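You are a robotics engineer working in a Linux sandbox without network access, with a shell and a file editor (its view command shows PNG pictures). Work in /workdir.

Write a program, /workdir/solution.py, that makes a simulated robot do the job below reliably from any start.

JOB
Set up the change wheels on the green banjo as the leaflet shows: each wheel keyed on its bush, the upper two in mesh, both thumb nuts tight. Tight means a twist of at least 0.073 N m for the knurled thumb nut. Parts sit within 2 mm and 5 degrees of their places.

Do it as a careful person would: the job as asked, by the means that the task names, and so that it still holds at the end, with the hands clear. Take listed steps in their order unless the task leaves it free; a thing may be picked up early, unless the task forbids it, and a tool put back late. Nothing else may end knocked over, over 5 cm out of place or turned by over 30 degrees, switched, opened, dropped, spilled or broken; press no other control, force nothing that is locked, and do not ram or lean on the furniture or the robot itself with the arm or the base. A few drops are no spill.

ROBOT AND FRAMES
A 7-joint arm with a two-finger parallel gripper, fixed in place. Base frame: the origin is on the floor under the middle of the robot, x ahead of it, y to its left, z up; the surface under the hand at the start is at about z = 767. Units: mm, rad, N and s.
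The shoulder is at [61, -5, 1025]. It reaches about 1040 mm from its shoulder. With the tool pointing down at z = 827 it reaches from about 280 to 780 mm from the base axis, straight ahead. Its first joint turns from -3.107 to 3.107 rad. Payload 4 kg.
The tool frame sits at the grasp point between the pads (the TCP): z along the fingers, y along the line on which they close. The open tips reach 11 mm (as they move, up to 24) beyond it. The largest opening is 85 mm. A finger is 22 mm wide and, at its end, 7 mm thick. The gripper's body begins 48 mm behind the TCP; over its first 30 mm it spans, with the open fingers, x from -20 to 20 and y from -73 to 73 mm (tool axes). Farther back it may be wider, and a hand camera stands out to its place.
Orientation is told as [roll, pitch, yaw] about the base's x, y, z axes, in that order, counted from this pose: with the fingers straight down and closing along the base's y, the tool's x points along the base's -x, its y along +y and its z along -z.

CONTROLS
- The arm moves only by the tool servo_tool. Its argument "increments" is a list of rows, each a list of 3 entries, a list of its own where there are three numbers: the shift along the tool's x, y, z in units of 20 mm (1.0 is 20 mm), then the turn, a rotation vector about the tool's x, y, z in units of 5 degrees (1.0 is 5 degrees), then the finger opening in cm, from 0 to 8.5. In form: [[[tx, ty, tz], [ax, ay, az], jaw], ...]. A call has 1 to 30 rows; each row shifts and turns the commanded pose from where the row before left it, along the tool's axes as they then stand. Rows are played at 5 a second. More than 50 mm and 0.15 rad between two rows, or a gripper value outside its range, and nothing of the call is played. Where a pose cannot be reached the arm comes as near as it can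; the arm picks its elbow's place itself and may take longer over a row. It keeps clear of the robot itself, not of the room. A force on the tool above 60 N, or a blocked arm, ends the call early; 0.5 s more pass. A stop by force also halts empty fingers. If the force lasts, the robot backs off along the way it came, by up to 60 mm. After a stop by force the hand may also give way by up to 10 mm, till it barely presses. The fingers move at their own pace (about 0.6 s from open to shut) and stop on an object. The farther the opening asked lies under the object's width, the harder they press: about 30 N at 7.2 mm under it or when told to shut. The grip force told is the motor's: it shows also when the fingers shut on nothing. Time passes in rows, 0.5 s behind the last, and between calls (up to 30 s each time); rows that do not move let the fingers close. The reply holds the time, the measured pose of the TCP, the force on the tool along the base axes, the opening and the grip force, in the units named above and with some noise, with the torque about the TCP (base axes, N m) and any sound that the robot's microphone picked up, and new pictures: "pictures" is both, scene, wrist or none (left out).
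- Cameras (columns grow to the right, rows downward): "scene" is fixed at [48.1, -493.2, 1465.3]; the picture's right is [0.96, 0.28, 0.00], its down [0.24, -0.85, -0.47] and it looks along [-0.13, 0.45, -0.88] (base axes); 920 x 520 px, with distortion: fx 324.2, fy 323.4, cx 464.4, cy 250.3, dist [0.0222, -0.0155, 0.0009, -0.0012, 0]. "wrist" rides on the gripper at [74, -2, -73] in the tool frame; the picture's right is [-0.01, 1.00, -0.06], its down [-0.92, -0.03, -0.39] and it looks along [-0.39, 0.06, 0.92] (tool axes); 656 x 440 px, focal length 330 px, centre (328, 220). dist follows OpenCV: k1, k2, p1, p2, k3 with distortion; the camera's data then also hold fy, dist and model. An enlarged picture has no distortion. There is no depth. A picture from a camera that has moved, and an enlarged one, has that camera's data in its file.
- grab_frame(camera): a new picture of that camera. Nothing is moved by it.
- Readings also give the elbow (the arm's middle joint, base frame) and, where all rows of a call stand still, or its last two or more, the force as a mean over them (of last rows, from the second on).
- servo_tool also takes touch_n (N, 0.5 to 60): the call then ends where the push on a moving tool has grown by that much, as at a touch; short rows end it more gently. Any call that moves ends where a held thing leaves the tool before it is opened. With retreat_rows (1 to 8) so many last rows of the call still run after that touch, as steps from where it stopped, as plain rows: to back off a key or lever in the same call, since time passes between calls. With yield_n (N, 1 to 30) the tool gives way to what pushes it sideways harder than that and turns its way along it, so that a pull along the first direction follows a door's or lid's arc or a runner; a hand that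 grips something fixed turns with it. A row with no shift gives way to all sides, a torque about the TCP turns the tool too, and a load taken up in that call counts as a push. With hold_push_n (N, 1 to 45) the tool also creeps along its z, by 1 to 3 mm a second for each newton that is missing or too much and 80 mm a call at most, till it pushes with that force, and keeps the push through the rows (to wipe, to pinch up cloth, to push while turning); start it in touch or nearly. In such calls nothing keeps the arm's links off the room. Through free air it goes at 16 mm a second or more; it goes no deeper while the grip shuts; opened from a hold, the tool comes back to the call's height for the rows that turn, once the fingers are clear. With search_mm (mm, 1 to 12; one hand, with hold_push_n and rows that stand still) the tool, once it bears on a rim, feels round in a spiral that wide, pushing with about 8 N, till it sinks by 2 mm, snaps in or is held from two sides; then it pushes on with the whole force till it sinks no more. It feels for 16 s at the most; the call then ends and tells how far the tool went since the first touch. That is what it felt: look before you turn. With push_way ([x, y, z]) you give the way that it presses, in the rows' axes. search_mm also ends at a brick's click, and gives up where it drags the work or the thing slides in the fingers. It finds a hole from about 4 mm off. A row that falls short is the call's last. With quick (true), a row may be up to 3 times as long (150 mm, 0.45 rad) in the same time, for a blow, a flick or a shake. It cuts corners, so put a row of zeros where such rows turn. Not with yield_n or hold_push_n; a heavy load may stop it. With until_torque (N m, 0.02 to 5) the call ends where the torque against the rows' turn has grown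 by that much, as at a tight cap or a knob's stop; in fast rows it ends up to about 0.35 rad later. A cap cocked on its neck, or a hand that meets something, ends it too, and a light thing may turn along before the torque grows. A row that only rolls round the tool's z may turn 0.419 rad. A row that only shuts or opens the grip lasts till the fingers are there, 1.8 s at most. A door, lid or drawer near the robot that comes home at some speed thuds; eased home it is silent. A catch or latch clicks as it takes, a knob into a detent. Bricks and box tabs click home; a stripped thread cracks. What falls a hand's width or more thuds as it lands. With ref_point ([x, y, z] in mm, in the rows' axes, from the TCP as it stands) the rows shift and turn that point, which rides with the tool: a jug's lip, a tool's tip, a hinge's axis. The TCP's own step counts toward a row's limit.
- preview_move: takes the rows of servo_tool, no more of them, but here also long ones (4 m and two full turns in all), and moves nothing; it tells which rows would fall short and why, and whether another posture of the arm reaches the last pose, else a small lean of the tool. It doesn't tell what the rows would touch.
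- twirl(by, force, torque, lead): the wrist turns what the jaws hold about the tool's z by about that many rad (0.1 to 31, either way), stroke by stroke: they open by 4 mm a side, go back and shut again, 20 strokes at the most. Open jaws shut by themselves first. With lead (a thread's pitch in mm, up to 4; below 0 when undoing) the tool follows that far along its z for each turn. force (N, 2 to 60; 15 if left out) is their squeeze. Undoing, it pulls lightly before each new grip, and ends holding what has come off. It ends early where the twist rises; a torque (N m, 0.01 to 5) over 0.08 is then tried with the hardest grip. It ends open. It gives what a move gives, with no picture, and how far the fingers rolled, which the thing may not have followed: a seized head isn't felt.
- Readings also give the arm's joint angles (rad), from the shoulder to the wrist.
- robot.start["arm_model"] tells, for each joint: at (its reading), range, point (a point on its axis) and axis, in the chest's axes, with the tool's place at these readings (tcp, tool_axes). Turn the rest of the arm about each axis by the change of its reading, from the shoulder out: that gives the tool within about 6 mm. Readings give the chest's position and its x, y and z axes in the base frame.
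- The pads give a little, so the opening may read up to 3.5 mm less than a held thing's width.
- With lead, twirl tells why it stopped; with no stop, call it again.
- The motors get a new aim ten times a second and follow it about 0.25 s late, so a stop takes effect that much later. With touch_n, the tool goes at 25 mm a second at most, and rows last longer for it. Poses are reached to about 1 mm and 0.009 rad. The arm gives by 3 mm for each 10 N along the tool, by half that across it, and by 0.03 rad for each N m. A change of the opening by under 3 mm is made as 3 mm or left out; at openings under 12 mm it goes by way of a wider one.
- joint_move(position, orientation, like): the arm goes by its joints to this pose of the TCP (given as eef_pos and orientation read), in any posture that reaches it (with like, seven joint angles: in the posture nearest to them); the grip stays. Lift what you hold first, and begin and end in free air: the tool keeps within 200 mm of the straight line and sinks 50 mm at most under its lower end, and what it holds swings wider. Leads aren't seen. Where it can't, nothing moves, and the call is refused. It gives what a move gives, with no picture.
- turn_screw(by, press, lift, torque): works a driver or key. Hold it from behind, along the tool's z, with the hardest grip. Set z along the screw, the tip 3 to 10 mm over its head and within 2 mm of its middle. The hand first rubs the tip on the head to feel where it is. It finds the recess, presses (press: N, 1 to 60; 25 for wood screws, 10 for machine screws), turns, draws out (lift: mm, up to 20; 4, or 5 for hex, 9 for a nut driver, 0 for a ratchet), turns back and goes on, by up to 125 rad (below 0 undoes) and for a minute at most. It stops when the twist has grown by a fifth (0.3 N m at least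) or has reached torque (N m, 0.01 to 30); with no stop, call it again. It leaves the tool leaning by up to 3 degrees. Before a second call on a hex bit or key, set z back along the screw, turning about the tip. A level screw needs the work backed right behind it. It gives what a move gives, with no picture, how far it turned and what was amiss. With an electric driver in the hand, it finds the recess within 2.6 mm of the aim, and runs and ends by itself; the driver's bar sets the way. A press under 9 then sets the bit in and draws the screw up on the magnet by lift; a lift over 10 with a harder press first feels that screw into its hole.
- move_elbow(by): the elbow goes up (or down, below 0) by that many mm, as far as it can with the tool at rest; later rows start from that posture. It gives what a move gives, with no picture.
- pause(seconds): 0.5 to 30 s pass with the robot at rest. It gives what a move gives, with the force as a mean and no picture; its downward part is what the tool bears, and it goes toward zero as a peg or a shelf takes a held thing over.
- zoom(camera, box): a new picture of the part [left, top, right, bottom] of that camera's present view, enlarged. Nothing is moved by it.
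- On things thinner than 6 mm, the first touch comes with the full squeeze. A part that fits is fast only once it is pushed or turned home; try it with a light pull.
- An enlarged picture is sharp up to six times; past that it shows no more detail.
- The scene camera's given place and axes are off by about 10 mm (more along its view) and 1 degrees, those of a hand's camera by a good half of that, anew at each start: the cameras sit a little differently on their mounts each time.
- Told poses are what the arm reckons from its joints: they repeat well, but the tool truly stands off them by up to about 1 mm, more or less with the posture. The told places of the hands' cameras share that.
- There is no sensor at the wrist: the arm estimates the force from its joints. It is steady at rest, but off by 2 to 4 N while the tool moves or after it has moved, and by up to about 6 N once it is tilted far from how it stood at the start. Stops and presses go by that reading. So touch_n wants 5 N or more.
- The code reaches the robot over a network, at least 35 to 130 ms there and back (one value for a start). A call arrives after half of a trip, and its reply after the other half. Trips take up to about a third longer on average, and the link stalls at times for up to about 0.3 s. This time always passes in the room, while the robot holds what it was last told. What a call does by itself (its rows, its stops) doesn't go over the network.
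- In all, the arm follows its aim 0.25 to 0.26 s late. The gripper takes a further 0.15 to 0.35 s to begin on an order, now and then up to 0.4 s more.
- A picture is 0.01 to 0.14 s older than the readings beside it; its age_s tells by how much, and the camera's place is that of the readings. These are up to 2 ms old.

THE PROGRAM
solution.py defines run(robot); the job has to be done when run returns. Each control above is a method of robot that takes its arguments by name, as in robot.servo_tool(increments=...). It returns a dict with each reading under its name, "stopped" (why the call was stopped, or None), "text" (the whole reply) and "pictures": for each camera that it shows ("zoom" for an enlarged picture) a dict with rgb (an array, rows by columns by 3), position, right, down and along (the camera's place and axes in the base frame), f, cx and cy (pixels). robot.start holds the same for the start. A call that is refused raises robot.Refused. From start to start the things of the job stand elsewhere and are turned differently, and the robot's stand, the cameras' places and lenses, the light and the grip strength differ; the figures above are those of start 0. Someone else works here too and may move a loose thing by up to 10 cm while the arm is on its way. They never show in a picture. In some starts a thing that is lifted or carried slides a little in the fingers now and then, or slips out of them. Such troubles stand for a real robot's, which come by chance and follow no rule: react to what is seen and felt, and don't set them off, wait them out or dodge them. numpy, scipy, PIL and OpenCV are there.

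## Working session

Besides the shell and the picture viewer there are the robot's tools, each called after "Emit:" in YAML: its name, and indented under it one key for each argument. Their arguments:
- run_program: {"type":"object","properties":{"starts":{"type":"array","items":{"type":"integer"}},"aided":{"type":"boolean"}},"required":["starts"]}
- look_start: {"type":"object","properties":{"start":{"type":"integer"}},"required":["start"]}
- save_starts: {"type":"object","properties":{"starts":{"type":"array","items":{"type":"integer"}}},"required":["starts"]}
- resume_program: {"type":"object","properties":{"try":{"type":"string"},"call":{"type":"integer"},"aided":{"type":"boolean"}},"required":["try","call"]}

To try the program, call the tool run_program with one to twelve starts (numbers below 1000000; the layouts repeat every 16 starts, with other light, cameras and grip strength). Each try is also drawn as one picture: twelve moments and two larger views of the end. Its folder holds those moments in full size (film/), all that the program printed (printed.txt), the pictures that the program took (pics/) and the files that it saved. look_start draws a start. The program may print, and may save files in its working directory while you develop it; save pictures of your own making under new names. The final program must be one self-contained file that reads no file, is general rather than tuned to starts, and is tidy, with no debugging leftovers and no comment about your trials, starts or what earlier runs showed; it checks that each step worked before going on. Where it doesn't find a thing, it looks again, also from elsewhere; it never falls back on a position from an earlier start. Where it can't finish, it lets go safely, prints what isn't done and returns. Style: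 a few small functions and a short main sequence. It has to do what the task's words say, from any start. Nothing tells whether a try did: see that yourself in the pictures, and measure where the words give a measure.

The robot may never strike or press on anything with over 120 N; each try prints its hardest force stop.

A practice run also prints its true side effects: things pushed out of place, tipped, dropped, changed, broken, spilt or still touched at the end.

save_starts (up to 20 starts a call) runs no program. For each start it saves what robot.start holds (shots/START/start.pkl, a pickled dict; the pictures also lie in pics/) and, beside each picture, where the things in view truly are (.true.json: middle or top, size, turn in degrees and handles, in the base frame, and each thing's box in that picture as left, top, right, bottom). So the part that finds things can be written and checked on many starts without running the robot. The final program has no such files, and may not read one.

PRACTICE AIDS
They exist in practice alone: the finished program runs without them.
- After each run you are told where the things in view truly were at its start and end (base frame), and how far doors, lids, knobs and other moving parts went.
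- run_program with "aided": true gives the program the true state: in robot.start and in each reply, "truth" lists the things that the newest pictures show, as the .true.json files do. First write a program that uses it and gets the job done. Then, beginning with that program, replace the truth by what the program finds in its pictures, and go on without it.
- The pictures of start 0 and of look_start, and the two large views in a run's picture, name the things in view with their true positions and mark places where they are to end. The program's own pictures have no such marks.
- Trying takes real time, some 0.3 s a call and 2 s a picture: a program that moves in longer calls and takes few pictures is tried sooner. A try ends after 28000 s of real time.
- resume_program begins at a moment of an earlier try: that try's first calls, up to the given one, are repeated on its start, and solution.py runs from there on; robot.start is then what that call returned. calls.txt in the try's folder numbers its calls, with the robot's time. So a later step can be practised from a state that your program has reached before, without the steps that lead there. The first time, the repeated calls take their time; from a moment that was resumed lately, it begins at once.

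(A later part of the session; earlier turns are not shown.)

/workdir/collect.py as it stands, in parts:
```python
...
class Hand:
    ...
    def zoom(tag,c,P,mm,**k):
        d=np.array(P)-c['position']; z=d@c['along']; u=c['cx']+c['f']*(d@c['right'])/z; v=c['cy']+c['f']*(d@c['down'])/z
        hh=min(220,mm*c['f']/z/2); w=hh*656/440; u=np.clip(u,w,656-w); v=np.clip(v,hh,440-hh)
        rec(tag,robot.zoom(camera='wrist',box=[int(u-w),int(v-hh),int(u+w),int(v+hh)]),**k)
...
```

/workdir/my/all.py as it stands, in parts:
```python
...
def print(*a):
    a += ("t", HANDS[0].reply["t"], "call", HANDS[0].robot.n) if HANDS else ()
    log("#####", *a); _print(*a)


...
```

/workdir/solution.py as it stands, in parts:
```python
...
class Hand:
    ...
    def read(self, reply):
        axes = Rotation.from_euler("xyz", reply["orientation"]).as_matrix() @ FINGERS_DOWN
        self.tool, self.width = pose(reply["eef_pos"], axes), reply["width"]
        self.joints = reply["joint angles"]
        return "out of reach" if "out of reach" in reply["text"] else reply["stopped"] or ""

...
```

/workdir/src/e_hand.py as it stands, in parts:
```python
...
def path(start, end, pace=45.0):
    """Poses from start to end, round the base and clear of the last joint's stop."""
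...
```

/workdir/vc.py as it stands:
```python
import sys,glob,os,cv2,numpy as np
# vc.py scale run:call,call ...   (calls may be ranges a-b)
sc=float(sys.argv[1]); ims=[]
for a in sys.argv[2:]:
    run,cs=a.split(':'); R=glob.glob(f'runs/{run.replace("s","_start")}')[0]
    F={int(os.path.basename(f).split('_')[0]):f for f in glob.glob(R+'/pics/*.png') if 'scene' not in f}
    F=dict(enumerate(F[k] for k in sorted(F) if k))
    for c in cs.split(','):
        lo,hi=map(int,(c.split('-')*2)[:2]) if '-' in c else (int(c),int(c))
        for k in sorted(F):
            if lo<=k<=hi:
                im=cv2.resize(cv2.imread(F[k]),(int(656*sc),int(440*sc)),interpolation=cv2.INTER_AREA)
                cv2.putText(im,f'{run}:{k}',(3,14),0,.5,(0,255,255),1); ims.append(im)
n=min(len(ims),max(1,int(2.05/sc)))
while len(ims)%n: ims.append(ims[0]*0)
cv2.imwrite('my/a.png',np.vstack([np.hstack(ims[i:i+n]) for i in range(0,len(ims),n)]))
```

Emit:
run_program:
  starts: [113,114,115,117,122,123,125,127]

```text
start 113: the program ran to its end; ended at 1464 s after 719 calls; force stops 0; side effects: none; picture: runs/040_start113/film.png
truly, at the start (base frame, mm): gear banjo middle [543.0, 146.0, 717.0], turned 14.0 degrees; keyed bush middle [550.0, -31.0, 713.0], turned 57.0 degrees; keyed bush middle [547.0, -104.0, 713.0], turned -93.0 degrees; thirty tooth wheel middle [562.0, 405.0, 707.0], turned 167.0 degrees; twenty-four tooth wheel middle [625.0, -115.0, 707.0], turned -122.0 degrees; twenty tooth wheel middle [622.0, 329.0, 707.0], turned 24.0 degrees; thirty-six tooth wheel middle [636.0, 401.0, 707.0], turned 83.0 degrees; knurled thumb nut middle [728.0, -4.0, 710.0], turned -179.0 degrees; knurled thumb nut middle [565.0, -156.0, 710.0], turned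 95.0 degrees; bush and nut board middle [642.0, -102.0, 699.0], turned -84.0 degrees; thirty-three tooth wheel middle [707.0, -95.0, 707.0], turned -78.0 degrees
truly, at the end (base frame, mm): gear banjo middle [545.0, 141.0, 717.0], turned 7.0 degrees; thirty tooth wheel middle [531.0, 140.0, 718.0], turned 126.0 degrees; twenty-four tooth wheel middle [531.0, 139.0, 728.0], turned 126.0 degrees; thirty-six tooth wheel middle [574.0, 145.0, 728.0], turned -16.0 degrees; knurled thumb nut middle [575.0, 145.0, 741.0], turned -138.0 degrees; knurled thumb nut middle [531.0, 140.0, 741.0], turned 120.0 degrees; twenty-seven tooth wheel middle [517.0, 281.0, 707.0], turned -77.0 degrees; change wheel board middle [562.0, 326.0, 699.0], turned -91.0 degrees; bush and nut board middle [642.0, -102.0, 699.0], turned -84.0 degrees; thirty-three tooth wheel middle [707.0, -95.0, 707.0], turned -78.0 degrees; change wheel train leaflet middle [870.0, 83.0, 815.0], turned -83.0 degrees
Setback at bush on stud A: stopped in row 4: the held thing left the tool; the commanded pose is now the measured one
Setback at 20 tooth wheel on stud B: the 20 tooth wheel met something above its seat
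Setback at 24 tooth wheel on stud A: stopped in row 13: the held thing left the tool; the commanded pose is now the measured one
The wheels are set up.

start 114: the program ran to its end; ended at 1236 s after 526 calls; force stops 0; side effects: none; picture: runs/040_start114/film.png
truly, at the start (base frame, mm): gear banjo middle [526.0, -356.0, 725.0], turned 134.0 degrees; keyed bush middle [375.0, -451.0, 721.0], turned -74.0 degrees; keyed bush middle [382.0, -524.0, 721.0], turned 45.0 degrees; thirty tooth wheel middle [639.0, -99.0, 714.0], turned 136.0 degrees; twenty-four tooth wheel middle [448.0, -437.0, 714.0], turned -151.0 degrees; twenty tooth wheel middle [702.0, -226.0, 714.0], turned 137.0 degrees; thirty-six tooth wheel middle [704.0, -95.0, 712.0], turned 54.0 degrees; knurled thumb nut middle [523.0, -477.0, 706.0], turned -69.0 degrees; knurled thumb nut middle [295.0, -563.0, 706.0], turned -66.0 degrees; twenty-seven tooth wheel middle [606.0, -206.0, 714.0], turned -111.0 degrees; change wheel board middle [668.0, -193.0, 707.0], turned -125.0 degrees; change wheel train leaflet middle [776.0, -470.0, 826.0], turned -131.0 degrees; bush and nut board middle [395.0, -516.0, 707.0], turned -149.0 degrees
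truly, at the end (base frame, mm): gear banjo middle [529.0, -355.0, 725.0], turned 126.0 degrees; thirty tooth wheel middle [537.0, -366.0, 726.0], turned 58.0 degrees; twenty-four tooth wheel middle [537.0, -366.0, 735.0], turned 58.0 degrees; thirty-six tooth wheel middle [512.0, -330.0, 735.0], turned -55.0 degrees; knurled thumb nut middle [512.0, -331.0, 749.0], turned -30.0 degrees; knurled thumb nut middle [537.0, -366.0, 749.0], turned -22.0 degrees; twenty-seven tooth wheel middle [606.0, -206.0, 714.0], turned -111.0 degrees; bush and nut board middle [395.0, -516.0, 707.0], turned -149.0 degrees; change wheel board middle [668.0, -193.0, 707.0], turned -125.0 degrees; thirty-three tooth wheel middle [428.0, -572.0, 714.0], turned -143.0 degrees; change wheel train leaflet middle [776.0, -470.0, 826.0], turned -131.0 degrees
The wheels are set up.

start 115: the program ran to its end; ended at 1265 s after 558 calls; force stops 0; side effects: none; picture: runs/040_start115/film.png
truly, at the start (base frame, mm): gear banjo middle [543.0, 107.0, 724.0], turned -176.0 degrees; keyed bush middle [521.0, 11.0, 720.0], turned 33.0 degrees; keyed bush middle [681.0, -8.0, 720.0], turned -40.0 degrees; thirty tooth wheel middle [501.0, 381.0, 714.0], turned 40.0 degrees; twenty-four tooth wheel middle [567.0, -96.0, 714.0], turned -84.0 degrees; twenty tooth wheel middle [588.0, 369.0, 714.0], turned -170.0 degrees; thirty-six tooth wheel middle [627.0, 383.0, 714.0], turned -180.0 degrees; knurled thumb nut middle [667.0, -126.0, 717.0], turned 101.0 degrees; knurled thumb nut middle [495.0, -106.0, 717.0], turned 120.0 degrees; twenty-seven tooth wheel middle [525.0, 250.0, 714.0], turned -67.0 degrees; change wheel board middle [560.0, 301.0, 706.0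], turned -81.0 degrees
truly, at the end (base frame, mm): gear banjo middle [543.0, 107.0, 724.0], turned 177.0 degrees; thirty tooth wheel middle [556.0, 107.0, 725.0], turned -4.0 degrees; twenty-four tooth wheel middle [556.0, 107.0, 734.0], turned -6.0 degrees; thirty-six tooth wheel middle [514.0, 108.0, 734.0], turned -6.0 degrees; knurled thumb nut middle [514.0, 108.0, 748.0], turned 12.0 degrees; knurled thumb nut middle [556.0, 106.0, 748.0], turned 128.0 degrees; twenty-seven tooth wheel middle [525.0, 250.0, 714.0], turned -67.0 degrees; bush and nut board middle [596.0, -58.0, 707.0], turned -98.0 degrees; change wheel board middle [560.0, 301.0, 706.0], turned -81.0 degrees; thirty-three tooth wheel middle [659.0, -68.0, 714.0], turned -92.0 degrees; change wheel train leaflet middle [828.0, 111.0, 825.0], turned -83.0 degrees
The wheels are set up.

start 117: the program ran to its end; ended at 1251 s after 548 calls; force stops 0; side effects: none; picture: runs/040_start117/film.png
truly, at the start (base frame, mm): gear banjo middle [550.0, -100.0, 801.0], turned -6.0 degrees; keyed bush middle [666.0, -362.0, 797.0], turned -65.0 degrees; keyed bush middle [528.0, -390.0, 797.0], turned -127.0 degrees; thirty tooth wheel middle [653.0, 233.0, 790.0], turned -154.0 degrees; twenty-four tooth wheel middle [653.0, -185.0, 790.0], turned 135.0 degrees; twenty tooth wheel middle [682.0, 43.0, 790.0], turned -130.0 degrees; thirty-six tooth wheel middle [721.0, 178.0, 790.0], turned 159.0 degrees; knurled thumb nut middle [640.0, -415.0, 780.0], turned 64.0 degrees; knurled thumb nut middle [626.0, -382.0, 793.0], turned -82.0 degrees; bush and nut board middle [580.0, -307.0, 782.0], turned -73.0 degrees
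truly, at the end (base frame, mm): gear banjo middle [553.0, -96.0, 801.0], turned -12.0 degrees; thirty tooth wheel middle [538.0, -93.0, 802.0], turned -39.0 degrees; twenty-four tooth wheel middle [538.0, -93.0, 813.0], turned -36.0 degrees; thirty-six tooth wheel middle [585.0, -103.0, 813.0], turned -131.0 degrees; knurled thumb nut middle [585.0, -103.0, 828.0], turned 82.0 degrees; knurled thumb nut middle [538.0, -93.0, 828.0], turned -62.0 degrees; twenty-seven tooth wheel middle [562.0, 92.0, 790.0], turned -86.0 degrees; bush and nut board middle [580.0, -307.0, 782.0], turned -73.0 degrees; thirty-three tooth wheel middle [649.0, -286.0, 790.0], turned -67.0 degrees; change wheel board middle [617.0, 134.0, 781.0], turned -100.0 degrees; change wheel train leaflet middle [857.0, -157.0, 906.0], turned -93.0 degrees
The wheels are set up.

start 122: the program ran to its end; ended at 1293 s after 573 calls; force stops 0; side effects: none; picture: runs/040_start122/film.png
truly, at the start (base frame, mm): gear banjo middle [472.0, -398.0, 802.0], turned -157.0 degrees; keyed bush middle [438.0, -557.0, 797.0], turned 62.0 degrees; keyed bush middle [235.0, -590.0, 797.0], turned -16.0 degrees; thirty tooth wheel middle [672.0, -137.0, 790.0], turned -147.0 degrees; twenty-four tooth wheel middle [269.0, -535.0, 790.0], turned -13.0 degrees; twenty tooth wheel middle [715.0, -320.0, 790.0], turned -48.0 degrees; thirty-six tooth wheel middle [758.0, -202.0, 790.0], turned -45.0 degrees; knurled thumb nut middle [284.0, -670.0, 794.0], turned 62.0 degrees; knurled thumb nut middle [455.0, -592.0, 794.0], turned 110.0 degrees
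truly, at the end (base frame, mm): gear banjo middle [474.0, -399.0, 802.0], turned -172.0 degrees; thirty tooth wheel middle [489.0, -397.0, 803.0], turned 6.0 degrees; twenty-four tooth wheel middle [488.0, -397.0, 813.0], turned 13.0 degrees; thirty-six tooth wheel middle [442.0, -404.0, 813.0], turned 10.0 degrees; knurled thumb nut middle [488.0, -397.0, 828.0], turned 51.0 degrees; knurled thumb nut middle [442.0, -404.0, 828.0], turned 68.0 degrees; twenty-seven tooth wheel middle [602.0, -257.0, 790.0], turned -120.0 degrees; bush and nut board middle [335.0, -580.0, 783.0], turned -136.0 degrees; thirty-three tooth wheel middle [384.0, -631.0, 790.0], turned -130.0 degrees; change wheel board middle [670.0, -253.0, 782.0], turned -134.0 degrees
The wheels are set up.

start 123: the program ran to its end; ended at 1287 s after 576 calls; force stops 0; side effects: none; picture: runs/040_start123/film.png
truly, at the start (base frame, mm): gear banjo middle [451.0, -446.0, 735.0], turned -25.0 degrees; keyed bush middle [303.0, -529.0, 731.0], turned 31.0 degrees; keyed bush middle [330.0, -501.0, 731.0], turned -129.0 degrees; thirty tooth wheel middle [666.0, -272.0, 725.0], turned -179.0 degrees; twenty-four tooth wheel middle [402.0, -551.0, 725.0], turned 68.0 degrees; twenty tooth wheel middle [673.0, -398.0, 725.0], turned 175.0 degrees; thirty-six tooth wheel middle [754.0, -310.0, 725.0], turned -141.0 degrees; knurled thumb nut middle [471.0, -595.0, 728.0], turned -14.0 degrees; knurled thumb nut middle [337.0, -604.0, 728.0], turned 144.0 degrees; twenty-seven tooth wheel middle [591.0, -317.0, 725.0], turned -108.0 degrees; bush and nut board middle [364.0, -614.0, 718.0], turned -116.0 degrees; thirty-three tooth wheel middle [423.0, -642.0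, 725.0], turned -110.0 degrees; change wheel board middle [652.0, -300.0, 717.0], turned -122.0 degrees
truly, at the end (base frame, mm): gear banjo middle [450.0, -446.0, 735.0], turned -25.0 degrees; thirty tooth wheel middle [438.0, -441.0, 736.0], turned -175.0 degrees; twenty-four tooth wheel middle [438.0, -441.0, 746.0], turned 180.0 degrees; thirty-six tooth wheel middle [478.0, -459.0, 746.0], turned -25.0 degrees; knurled thumb nut middle [477.0, -459.0, 759.0], turned -102.0 degrees; knurled thumb nut middle [438.0, -440.0, 759.0], turned 150.0 degrees; twenty-seven tooth wheel middle [591.0, -317.0, 725.0], turned -108.0 degrees; bush and nut board middle [364.0, -614.0, 718.0], turned -116.0 degrees; change wheel board middle [652.0, -300.0, 717.0], turned -122.0 degrees; thirty-three tooth wheel middle [423.0, -642.0, 725.0], turned -110.0 degrees
The wheels are set up.

start 125: the program ran to its end; ended at 1334 s after 581 calls; force stops 0; side effects: none; picture: runs/040_start125/film.png
truly, at the start (base frame, mm): gear banjo middle [328.0, -445.0, 677.0], turned -5.0 degrees; keyed bush middle [229.0, -623.0, 673.0], turned -33.0 degrees; keyed bush middle [174.0, -538.0, 673.0], turned 77.0 degrees; thirty tooth wheel middle [470.0, -172.0, 666.0], turned 94.0 degrees; twenty-four tooth wheel middle [279.0, -554.0, 666.0], turned -72.0 degrees; twenty tooth wheel middle [497.0, -334.0, 666.0], turned 73.0 degrees; thirty-six tooth wheel middle [601.0, -278.0, 666.0], turned -108.0 degrees; knurled thumb nut middle [204.0, -719.0, 658.0], turned 124.0 degrees; knurled thumb nut middle [146.0, -639.0, 669.0], turned 37.0 degrees; bush and nut board middle [224.0, -601.0, 659.0], turned -119.0 degrees
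truly, at the end (base frame, mm): gear banjo middle [327.0, -447.0, 677.0], turned -12.0 degrees; thirty tooth wheel middle [315.0, -444.0, 677.0], turned 47.0 degrees; twenty-four tooth wheel middle [315.0, -444.0, 687.0], turned 40.0 degrees; thirty-six tooth wheel middle [356.0, -452.0, 687.0], turned -10.0 degrees; knurled thumb nut middle [356.0, -452.0, 700.0], turned 60.0 degrees; knurled thumb nut middle [315.0, -444.0, 700.0], turned -29.0 degrees; twenty-seven tooth wheel middle [445.0, -296.0, 666.0], turned -104.0 degrees; change wheel board middle [503.0, -277.0, 659.0], turned -118.0 degrees; bush and nut board middle [224.0, -601.0, 659.0], turned -119.0 degrees; thirty-three tooth wheel middle [279.0, -632.0, 666.0], turned -113.0 degrees; change wheel train leaflet middle [523.0, -627.0, 776.0], turned -129.0 degrees
The wheels are set up.

start 127: the program ran to its end; ended at 1327 s after 558 calls; force stops 0; side effects: none; picture: runs/040_start127/film.png
truly, at the start (base frame, mm): gear banjo middle [537.0, 112.0, 714.0], turned 178.0 degrees; keyed bush middle [547.0, 1.0, 698.0], turned 19.0 degrees; keyed bush middle [513.0, -77.0, 710.0], turned -174.0 degrees; thirty tooth wheel middle [534.0, 390.0, 703.0], turned 66.0 degrees; twenty-four tooth wheel middle [633.0, -2.0, 703.0], turned 178.0 degrees; twenty tooth wheel middle [478.0, 372.0, 703.0], turned -114.0 degrees; thirty-six tooth wheel middle [640.0, 380.0, 703.0], turned -2.0 degrees; knurled thumb nut middle [600.0, -76.0, 706.0], turned -124.0 degrees; knurled thumb nut middle [672.0, 7.0, 706.0], turned 142.0 degrees; bush and nut board middle [609.0, -94.0, 696.0], turned -79.0 degrees; thirty-three tooth wheel middle [672.0, -81.0, 703.0], turned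 -73.0 degrees
truly, at the end (base frame, mm): gear banjo middle [539.0, 106.0, 714.0], turned 170.0 degrees; thirty tooth wheel middle [552.0, 103.0, 715.0], turned 169.0 degrees; twenty-four tooth wheel middle [552.0, 103.0, 724.0], turned 166.0 degrees; thirty-six tooth wheel middle [510.0, 111.0, 724.0], turned -14.0 degrees; knurled thumb nut middle [510.0, 111.0, 737.0], turned -42.0 degrees; knurled thumb nut middle [552.0, 104.0, 737.0], turned 161.0 degrees; twenty-seven tooth wheel middle [515.0, 277.0, 703.0], turned -74.0 degrees; change wheel board middle [556.0, 324.0, 696.0], turned -88.0 degrees; bush and nut board middle [609.0, -94.0, 696.0], turned -79.0 degrees; change wheel train leaflet middle [834.0, 54.0, 805.0], turned -88.0 degrees
The wheels are set up.
```

```bash
cd /workdir; cat > ends.py <<'E'
import sys,glob,cv2,numpy as np
I=[]
for R in sorted(sum((glob.glob(f'runs/{r}_start*') for r in sys.argv[1:]),[])):
    im=cv2.imread(R+'/film.png')[600:,660:1260]; im=cv2.resize(im,(480,320),interpolation=cv2.INTER_AREA)
    cv2.putText(im,R[5:],(3,310),0,.6,(0,255,255),1); I.append(im)
while len(I)%3: I.append(I[0]*0)
cv2.imwrite('my/a.png',np.vstack([np.hstack(I[i:i+3]) for i in range(0,len(I),3)]))
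E
python ends.py 040; python - <<'E'
for s,line,a,b in [(113,7,126,-16),(114,126,58,-55),(115,177,-6,-6),(117,-12,-36,-131),(122,-172,13,10),(123,-25,180,-25),(125,-12,40,-10),(127,170,166,-14)]:
    print(s, round((((a-line)*24+(b-line-180)*36)/360)%1,2), end='; ')
E
grep -n "" runs/040_start113/calls.txt | grep joint_move
```

```text
113 0.63; 114 0.37; 115 0.5; 117 0.5; 122 0.53; 123 0.67; 125 0.67; 127 0.33; 1:1 1.8 s joint_move
148:148 223.7 s joint_move
326:326 502.3 s joint_move
401:401 611.5 s joint_move
```

View /workdir/my/a.png

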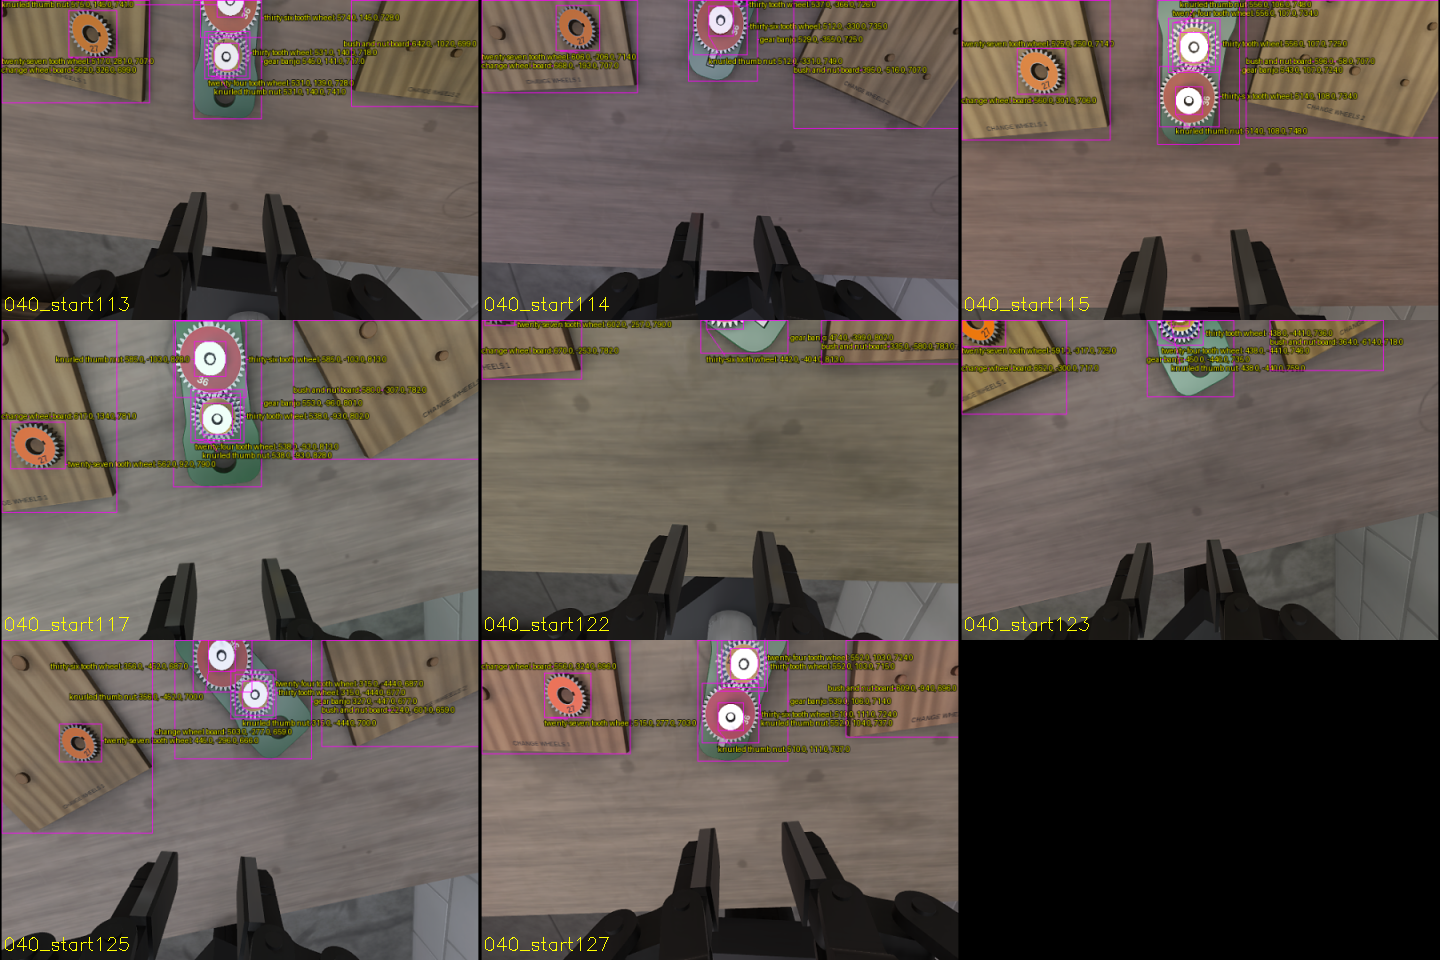

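```bash
cd /workdir && cat > close.py <<'E'
import sys,glob,cv2,os,numpy as np
I=[]
def add(f,t):
    im=cv2.resize(cv2.imread(f),(328,220),interpolation=cv2.INTER_AREA); cv2.putText(im,t,(3,14),0,.5,(0,255,255),1); I.append(im)
n=lambda f:int(os.path.basename(f).split('_')[0])
for R in sorted(glob.glob(f'runs/{sys.argv[1]}_start*')):
    F=sorted(glob.glob(R+'/pics/*zoom.png'),key=n); add(F[-4],R[5:])
for a in sys.argv[2:]:
    s,lo,hi=a.split(':')
    for f in sorted(glob.glob(f'runs/{sys.argv[1]}_start{s}/pics/*zoom.png'),key=n):
        if int(lo)<=n(f)<=int(hi): add(f,f'{s}:{n(f)}')
while len(I)%4: I.append(I[0]*0)
cv2.imwrite('my/a.png',np.vstack([np.hstack(I[i:i+4]) for i in range(0,len(I),4)]))
E
python close.py 040 113:304:326; sed -n 308,326p runs/040_start113/calls.txt | tr '\n' ';'
```

```text
308 465.2 s servo_tool;309 465.3 s zoom;310 467.4 s servo_tool;311 467.5 s zoom;312 474.1 s servo_tool;313 474.1 s zoom;314 475.9 s servo_tool;315 479.5 s servo_tool;316 480.9 s servo_tool;317 482.3 s servo_tool;318 482.3 s zoom;319 485.9 s servo_tool;320 485.9 s zoom;321 487.2 s servo_tool;322 489.7 s servo_tool;323 491.1 s servo_tool;324 492.1 s servo_tool;325 493.8 s servo_tool;326 502.3 s joint_move;
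```

View /workdir/my/a.png

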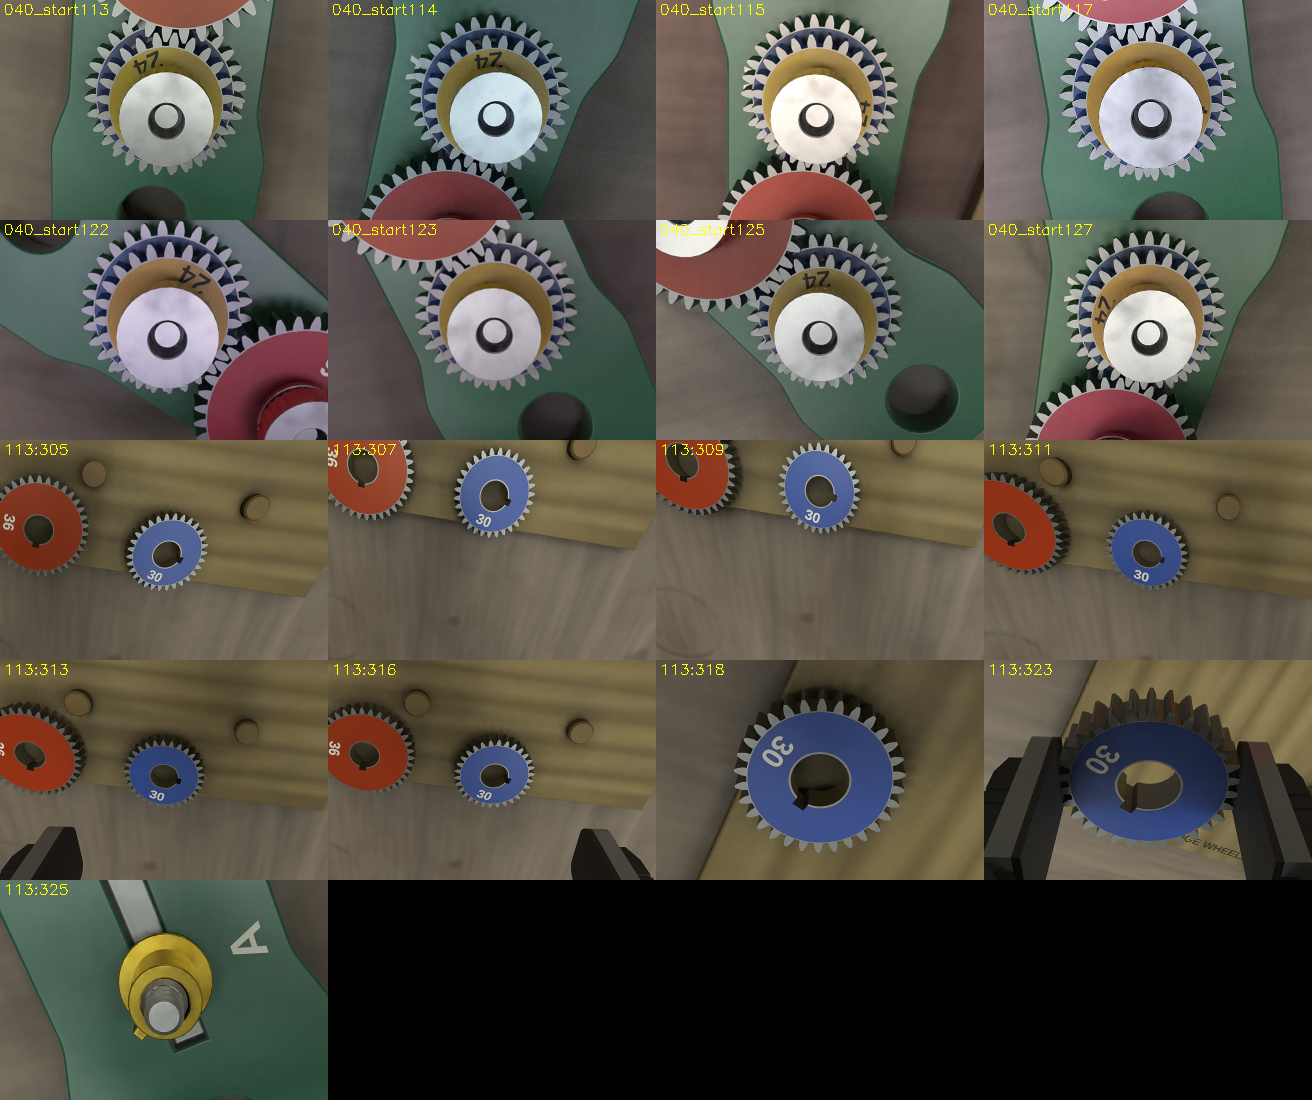

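```bash
cd /workdir && k=$(head -320 runs/040_start113/calls.txt | grep -cE "zoom|grab_frame"); python vc.py 0.5 040s113:$((k-2))-$((k-1)),$((k+11)),$((k+22))
```

```text
(no output)
```

View /workdir/my/a.png

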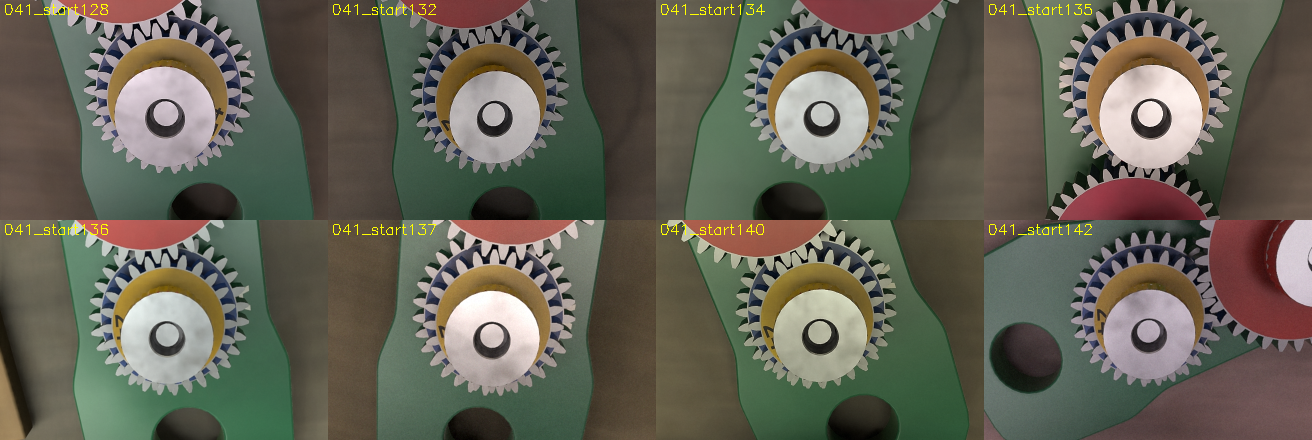

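Emit:
run_program:
  starts: [128,132,134,135,136,137,140,142]

```text
start 128: the program ran to its end; ended at 2046 s after 1078 calls; force stops 0; side effects: none; picture: runs/041_start128/film.png
truly, at the start (base frame, mm): gear banjo middle [567.0, 85.0, 796.0], turned 26.0 degrees; keyed bush middle [703.0, -272.0, 779.0], turned -142.0 degrees; keyed bush middle [570.0, -135.0, 791.0], turned -37.0 degrees; thirty tooth wheel middle [500.0, 313.0, 784.0], turned 10.0 degrees; twenty-four tooth wheel middle [592.0, -85.0, 784.0], turned -163.0 degrees; twenty tooth wheel middle [705.0, 186.0, 784.0], turned 58.0 degrees; thirty-six tooth wheel middle [704.0, 324.0, 784.0], turned -30.0 degrees; knurled thumb nut middle [611.0, -203.0, 787.0], turned 1.0 degrees; knurled thumb nut middle [616.0, -292.0, 779.0], turned 12.0 degrees; twenty-seven tooth wheel middle [554.0, 223.0, 784.0], turned -72.0 degrees; change wheel board middle [597.0, 276.0, 776.0], turned -86.0 degrees
truly, at the end (base frame, mm): gear banjo middle [567.0, 84.0, 796.0], turned 25.0 degrees; thirty tooth wheel middle [554.0, 77.0, 797.0], turned -10.0 degrees; twenty-four tooth wheel middle [554.0, 77.0, 807.0], turned -11.0 degrees; thirty-six tooth wheel middle [597.0, 97.0, 807.0], turned -156.0 degrees; knurled thumb nut middle [554.0, 77.0, 822.0], turned -14.0 degrees; knurled thumb nut middle [596.0, 97.0, 822.0], turned 33.0 degrees; twenty-seven tooth wheel middle [554.0, 223.0, 784.0], turned -72.0 degrees; change wheel board middle [597.0, 276.0, 776.0], turned -86.0 degrees; bush and nut board middle [652.0, -156.0, 777.0], turned -76.0 degrees; thirty-three tooth wheel middle [721.0, -139.0, 784.0], turned -70.0 degrees; change wheel train leaflet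 middle [894.0, 34.0, 914.0], turned -87.0 degrees
Setback at 30 tooth wheel on stud A: stopped in row 4: the held thing left the tool; the commanded pose is now the measured one
Setback at 24 tooth wheel on stud A: stopped in row 22: the held thing left the tool; the commanded pose is now the measured one
Setback at 36 tooth wheel on stud B, in mesh: stopped in row 4: the held thing left the tool; the commanded pose is now the measured one
Setback at 36 tooth wheel on stud B, in mesh: stopped in row 15: the held thing left the tool; the commanded pose is now the measured one
Setback at thumb nut on stud A: stopped in row 7: the held thing left the tool; the commanded pose is now the measured one
The wheels are set up.

start 132: the program ran to its end; ended at 1331 s after 595 calls; force stops 0; side effects: none; picture: runs/041_start132/film.png
truly, at the start (base frame, mm): gear banjo middle [487.0, -483.0, 705.0], turned -37.0 degrees; keyed bush middle [419.0, -605.0, 690.0], turned -92.0 degrees; keyed bush middle [273.0, -736.0, 701.0], turned 143.0 degrees; thirty tooth wheel middle [639.0, -245.0, 691.0], turned 108.0 degrees; twenty-four tooth wheel middle [379.0, -594.0, 695.0], turned -126.0 degrees; twenty tooth wheel middle [573.0, -297.0, 695.0], turned 136.0 degrees; thirty-six tooth wheel middle [682.0, -314.0, 695.0], turned -175.0 degrees; knurled thumb nut middle [261.0, -675.0, 698.0], turned 175.0 degrees; knurled thumb nut middle [289.0, -597.0, 698.0], turned -175.0 degrees; bush and nut board middle [305.0, -629.0, 688.0], turned -155.0 degrees; thirty-three tooth wheel middle [332.0, -686.0, 695.0], turned -149.0 degrees
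truly, at the end (base frame, mm): gear banjo middle [489.0, -484.0, 705.0], turned -51.0 degrees; thirty tooth wheel middle [481.0, -474.0, 706.0], turned 158.0 degrees; twenty-four tooth wheel middle [481.0, -475.0, 716.0], turned 153.0 degrees; thirty-six tooth wheel middle [507.0, -507.0, 716.0], turned -81.0 degrees; knurled thumb nut middle [507.0, -507.0, 729.0], turned -168.0 degrees; knurled thumb nut middle [481.0, -474.0, 729.0], turned -168.0 degrees; twenty-seven tooth wheel middle [553.0, -366.0, 695.0], turned -114.0 degrees; change wheel board middle [613.0, -356.0, 688.0], turned -128.0 degrees; bush and nut board middle [305.0, -629.0, 688.0], turned -155.0 degrees; thirty-three tooth wheel middle [332.0, -686.0, 695.0], turned -149.0 degrees
The wheels are set up.

start 134: the program ran to its end; ended at 1241 s after 580 calls; force stops 0; side effects: none; picture: runs/041_start134/film.png
truly, at the start (base frame, mm): gear banjo middle [397.0, -508.0, 712.0], turned -59.0 degrees; keyed bush middle [205.0, -706.0, 708.0], turned -37.0 degrees; keyed bush middle [113.0, -682.0, 708.0], turned -132.0 degrees; thirty tooth wheel middle [510.0, -354.0, 701.0], turned -53.0 degrees; twenty-four tooth wheel middle [150.0, -618.0, 701.0], turned 79.0 degrees; twenty tooth wheel middle [501.0, -457.0, 701.0], turned -33.0 degrees; thirty-six tooth wheel middle [630.0, -374.0, 701.0], turned 10.0 degrees; knurled thumb nut middle [213.0, -744.0, 704.0], turned -127.0 degrees; knurled thumb nut middle [225.0, -580.0, 704.0], turned 154.0 degrees; twenty-seven tooth wheel middle [465.0, -391.0, 701.0], turned -115.0 degrees; bush and nut board middle [216.0, -650.0, 694.0], turned -126.0 degrees; change wheel board middle [528.0, -383.0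, 694.0], turned -129.0 degrees; thirty-three tooth wheel middle [268.0, -689.0, 701.0], turned -120.0 degrees
truly, at the end (base frame, mm): gear banjo middle [398.0, -510.0, 712.0], turned -70.0 degrees; thirty tooth wheel middle [393.0, -498.0, 713.0], turned -99.0 degrees; twenty-four tooth wheel middle [392.0, -497.0, 722.0], turned -92.0 degrees; thirty-six tooth wheel middle [408.0, -539.0, 722.0], turned -40.0 degrees; knurled thumb nut middle [408.0, -539.0, 736.0], turned -70.0 degrees; knurled thumb nut middle [393.0, -498.0, 736.0], turned 116.0 degrees; twenty-seven tooth wheel middle [465.0, -391.0, 701.0], turned -115.0 degrees; change wheel board middle [528.0, -383.0, 694.0], turned -129.0 degrees; bush and nut board middle [216.0, -650.0, 694.0], turned -126.0 degrees; thirty-three tooth wheel middle [268.0, -689.0, 701.0], turned -120.0 degrees
Setback at thumb nut on stud B: the fingers have missed the thumb nut
The wheels are set up.

start 135: the program ran to its end; ended at 1450 s after 658 calls; force stops 0; side effects: none; picture: runs/041_start135/film.png
truly, at the start (base frame, mm): gear banjo middle [461.0, -407.0, 818.0], turned 127.0 degrees; keyed bush middle [326.0, -534.0, 814.0], turned -83.0 degrees; keyed bush middle [266.0, -490.0, 814.0], turned -146.0 degrees; thirty tooth wheel middle [645.0, -321.0, 807.0], turned -65.0 degrees; twenty-four tooth wheel middle [373.0, -557.0, 807.0], turned 73.0 degrees; twenty tooth wheel middle [670.0, -411.0, 807.0], turned -69.0 degrees; thirty-six tooth wheel middle [731.0, -236.0, 807.0], turned -123.0 degrees; knurled thumb nut middle [436.0, -586.0, 810.0], turned 83.0 degrees; knurled thumb nut middle [226.0, -709.0, 801.0], turned 138.0 degrees; bush and nut board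 middle [299.0, -603.0, 799.0], turned -132.0 degrees
truly, at the end (base frame, mm): gear banjo middle [460.0, -409.0, 818.0], turned 122.0 degrees; thirty tooth wheel middle [468.0, -421.0, 819.0], turned -116.0 degrees; twenty-four tooth wheel middle [468.0, -421.0, 830.0], turned -112.0 degrees; thirty-six tooth wheel middle [442.0, -380.0, 830.0], turned -56.0 degrees; knurled thumb nut middle [468.0, -421.0, 845.0], turned 87.0 degrees; knurled thumb nut middle [443.0, -381.0, 845.0], turned 170.0 degrees; twenty-seven tooth wheel middle [577.0, -276.0, 807.0], turned -140.0 degrees; change wheel board middle [644.0, -296.0, 798.0], turned -154.0 degrees; bush and nut board middle [299.0, -603.0, 799.0], turned -132.0 degrees; thirty-three tooth wheel middle [353.0, -650.0, 807.0], turned -126.0 degrees
The wheels are set up.

start 136: the program ran to its end; ended at 1264 s after 558 calls; force stops 0; side effects: none; picture: runs/041_start136/film.png
truly, at the start (base frame, mm): gear banjo middle [524.0, -88.0, 742.0], turned 4.0 degrees; keyed bush middle [502.0, -437.0, 738.0], turned -157.0 degrees; keyed bush middle [493.0, -399.0, 738.0], turned 147.0 degrees; thirty tooth wheel middle [504.0, 118.0, 731.0], turned -5.0 degrees; twenty-four tooth wheel middle [534.0, -260.0, 731.0], turned 73.0 degrees; twenty tooth wheel middle [655.0, -4.0, 731.0], turned 129.0 degrees; thirty-six tooth wheel middle [630.0, 159.0, 731.0], turned -41.0 degrees; knurled thumb nut middle [624.0, -257.0, 734.0], turned -117.0 degrees; knurled thumb nut middle [528.0, -335.0, 734.0], turned 59.0 degrees; bush and nut board middle [558.0, -344.0, 724.0], turned -78.0 degrees; thirty-three tooth wheel middle [622.0, -331.0, 731.0], turned -72.0 degrees
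truly, at the end (base frame, mm): gear banjo middle [524.0, -85.0, 742.0], turned -6.0 degrees; thirty tooth wheel middle [510.0, -83.0, 743.0], turned 170.0 degrees; twenty-four tooth wheel middle [510.0, -83.0, 752.0], turned 168.0 degrees; thirty-six tooth wheel middle [554.0, -88.0, 752.0], turned 174.0 degrees; knurled thumb nut middle [554.0, -88.0, 766.0], turned -89.0 degrees; knurled thumb nut middle [511.0, -83.0, 766.0], turned -21.0 degrees; twenty-seven tooth wheel middle [534.0, 21.0, 731.0], turned -77.0 degrees; change wheel board middle [578.0, 66.0, 723.0], turned -91.0 degrees; bush and nut board middle [558.0, -344.0, 724.0], turned -78.0 degrees; thirty-three tooth wheel middle [622.0, -331.0, 731.0], turned -72.0 degrees; change wheel train leaflet middle [829.0, -124.0, 850.0], turned -98.0 degrees
The wheels are set up.

start 137: the program ran to its end; ended at 1303 s after 615 calls; force stops 0; side effects: none; picture: runs/041_start137/film.png
truly, at the start (base frame, mm): gear banjo middle [540.0, 70.0, 731.0], turned 10.0 degrees; keyed bush middle [508.0, -130.0, 727.0], turned -163.0 degrees; keyed bush middle [541.0, -265.0, 727.0], turned -72.0 degrees; thirty tooth wheel middle [592.0, 355.0, 716.0], turned -177.0 degrees; twenty-four tooth wheel middle [582.0, -124.0, 720.0], turned 47.0 degrees; twenty tooth wheel middle [524.0, 262.0, 720.0], turned 159.0 degrees; thirty-six tooth wheel middle [669.0, 324.0, 720.0], turned 166.0 degrees; knurled thumb nut middle [620.0, -281.0, 723.0], turned -51.0 degrees; knurled thumb nut middle [646.0, -108.0, 723.0], turned -54.0 degrees; twenty-seven tooth wheel middle [564.0, 199.0, 720.0], turned -78.0 degrees; change wheel board middle [609.0, 245.0, 713.0], turned -92.0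 degrees
truly, at the end (base frame, mm): gear banjo middle [541.0, 71.0, 731.0], turned 4.0 degrees; thirty tooth wheel middle [527.0, 69.0, 732.0], turned -152.0 degrees; twenty-four tooth wheel middle [527.0, 69.0, 742.0], turned -155.0 degrees; thirty-six tooth wheel middle [571.0, 73.0, 742.0], turned 5.0 degrees; knurled thumb nut middle [571.0, 73.0, 756.0], turned -24.0 degrees; knurled thumb nut middle [527.0, 70.0, 756.0], turned -22.0 degrees; twenty-seven tooth wheel middle [564.0, 199.0, 720.0], turned -78.0 degrees; change wheel board middle [609.0, 245.0, 713.0], turned -92.0 degrees; bush and nut board middle [610.0, -201.0, 713.0], turned -84.0 degrees; thirty-three tooth wheel middle [676.0, -194.0, 720.0], turned -78.0 degrees; change wheel train leaflet middle [868.0, -15.0, 839.0], turned -89.0 degrees
Setback at thumb nut on stud B: the fingers have missed the thumb nut
The wheels are set up.

start 140: the program ran to its end; ended at 1259 s after 603 calls; force stops 0; side effects: none; picture: runs/041_start140/film.png
truly, at the start (base frame, mm): gear banjo middle [444.0, -271.0, 686.0], turned -12.0 degrees; keyed bush middle [364.0, -549.0, 682.0], turned 146.0 degrees; keyed bush middle [297.0, -428.0, 682.0], turned -58.0 degrees; thirty tooth wheel middle [606.0, -65.0, 676.0], turned -151.0 degrees; twenty-four tooth wheel middle [360.0, -461.0, 676.0], turned -35.0 degrees; twenty tooth wheel middle [594.0, -190.0, 676.0], turned 110.0 degrees; thirty-six tooth wheel middle [669.0, -217.0, 676.0], turned -107.0 degrees; knurled thumb nut middle [295.0, -540.0, 679.0], turned 135.0 degrees; knurled thumb nut middle [396.0, -360.0, 667.0], turned 15.0 degrees; bush and nut board middle [363.0, -475.0, 669.0], turned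 -129.0 degrees; thirty-three tooth wheel middle [413.0, -516.0, 676.0], turned -123.0 degrees
truly, at the end (base frame, mm): gear banjo middle [445.0, -269.0, 686.0], turned -20.0 degrees; thirty tooth wheel middle [432.0, -265.0, 687.0], turned 157.0 degrees; twenty-four tooth wheel middle [432.0, -265.0, 697.0], turned 159.0 degrees; thirty-six tooth wheel middle [473.0, -279.0, 697.0], turned -24.0 degrees; knurled thumb nut middle [473.0, -280.0, 710.0], turned 87.0 degrees; knurled thumb nut middle [432.0, -265.0, 710.0], turned -33.0 degrees; twenty-seven tooth wheel middle [574.0, -134.0, 676.0], turned -126.0 degrees; bush and nut board middle [363.0, -475.0, 669.0], turned -129.0 degrees; change wheel board middle [637.0, -137.0, 668.0], turned -140.0 degrees; thirty-three tooth wheel middle [413.0, -516.0, 676.0], turned -123.0 degrees; change wheel train leaflet middle [714.0, -473.0, 782.0], turned -133.0 degrees
Setback at bush on stud B: the fingers met something on their way down
The wheels are set up.

start 142: the program ran to its end; ended at 1334 s after 644 calls; force stops 0; side effects: none; picture: runs/041_start142/film.png
truly, at the start (base frame, mm): gear banjo middle [474.0, -329.0, 681.0], turned -95.0 degrees; keyed bush middle [326.0, -531.0, 678.0], turned -66.0 degrees; keyed bush middle [350.0, -503.0, 678.0], turned 113.0 degrees; thirty tooth wheel middle [609.0, -131.0, 671.0], turned 127.0 degrees; twenty-four tooth wheel middle [450.0, -487.0, 671.0], turned 176.0 degrees; twenty tooth wheel middle [617.0, -233.0, 671.0], turned -158.0 degrees; thirty-six tooth wheel middle [704.0, -213.0, 671.0], turned 5.0 degrees; knurled thumb nut middle [325.0, -593.0, 674.0], turned 89.0 degrees; knurled thumb nut middle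 [486.0, -513.0, 674.0], turned -37.0 degrees; bush and nut board middle [373.0, -518.0, 664.0], turned -137.0 degrees; thirty-three tooth wheel middle [416.0, -565.0, 671.0], turned -131.0 degrees
truly, at the end (base frame, mm): gear banjo middle [475.0, -331.0, 681.0], turned -105.0 degrees; thirty tooth wheel middle [478.0, -318.0, 682.0], turned 140.0 degrees; twenty-four tooth wheel middle [478.0, -318.0, 692.0], turned 142.0 degrees; thirty-six tooth wheel middle [468.0, -359.0, 692.0], turned -73.0 degrees; knurled thumb nut middle [478.0, -318.0, 705.0], turned 104.0 degrees; knurled thumb nut middle [468.0, -359.0, 705.0], turned -46.0 degrees; twenty-seven tooth wheel middle [561.0, -206.0, 671.0], turned -109.0 degrees; bush and nut board middle [373.0, -518.0, 664.0], turned -137.0 degrees; change wheel board middle [620.0, -191.0, 664.0], turned -123.0 degrees; thirty-three tooth wheel middle [416.0, -565.0, 671.0], turned -131.0 degrees; change wheel train leaflet middle [674.0, -514.0, 778.0], turned -131.0 degrees
Setback at 24 tooth wheel on stud A: stopped in row 4: the held thing left the tool; the commanded pose is now the measured one
The wheels are set up.
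```

```bash
cd /workdir && cmp solution.py final_v1.py && echo same && wc -l solution.py && python -c "import ast;ast.parse(open('solution.py').read());print('ok')" && grep -n "open(\|imwrite\|\.save(\|truth\|pickle" solution.py; python close.py 041; ls my/a.png
```

```text
same
1499 solution.py
ok
my/a.png
```

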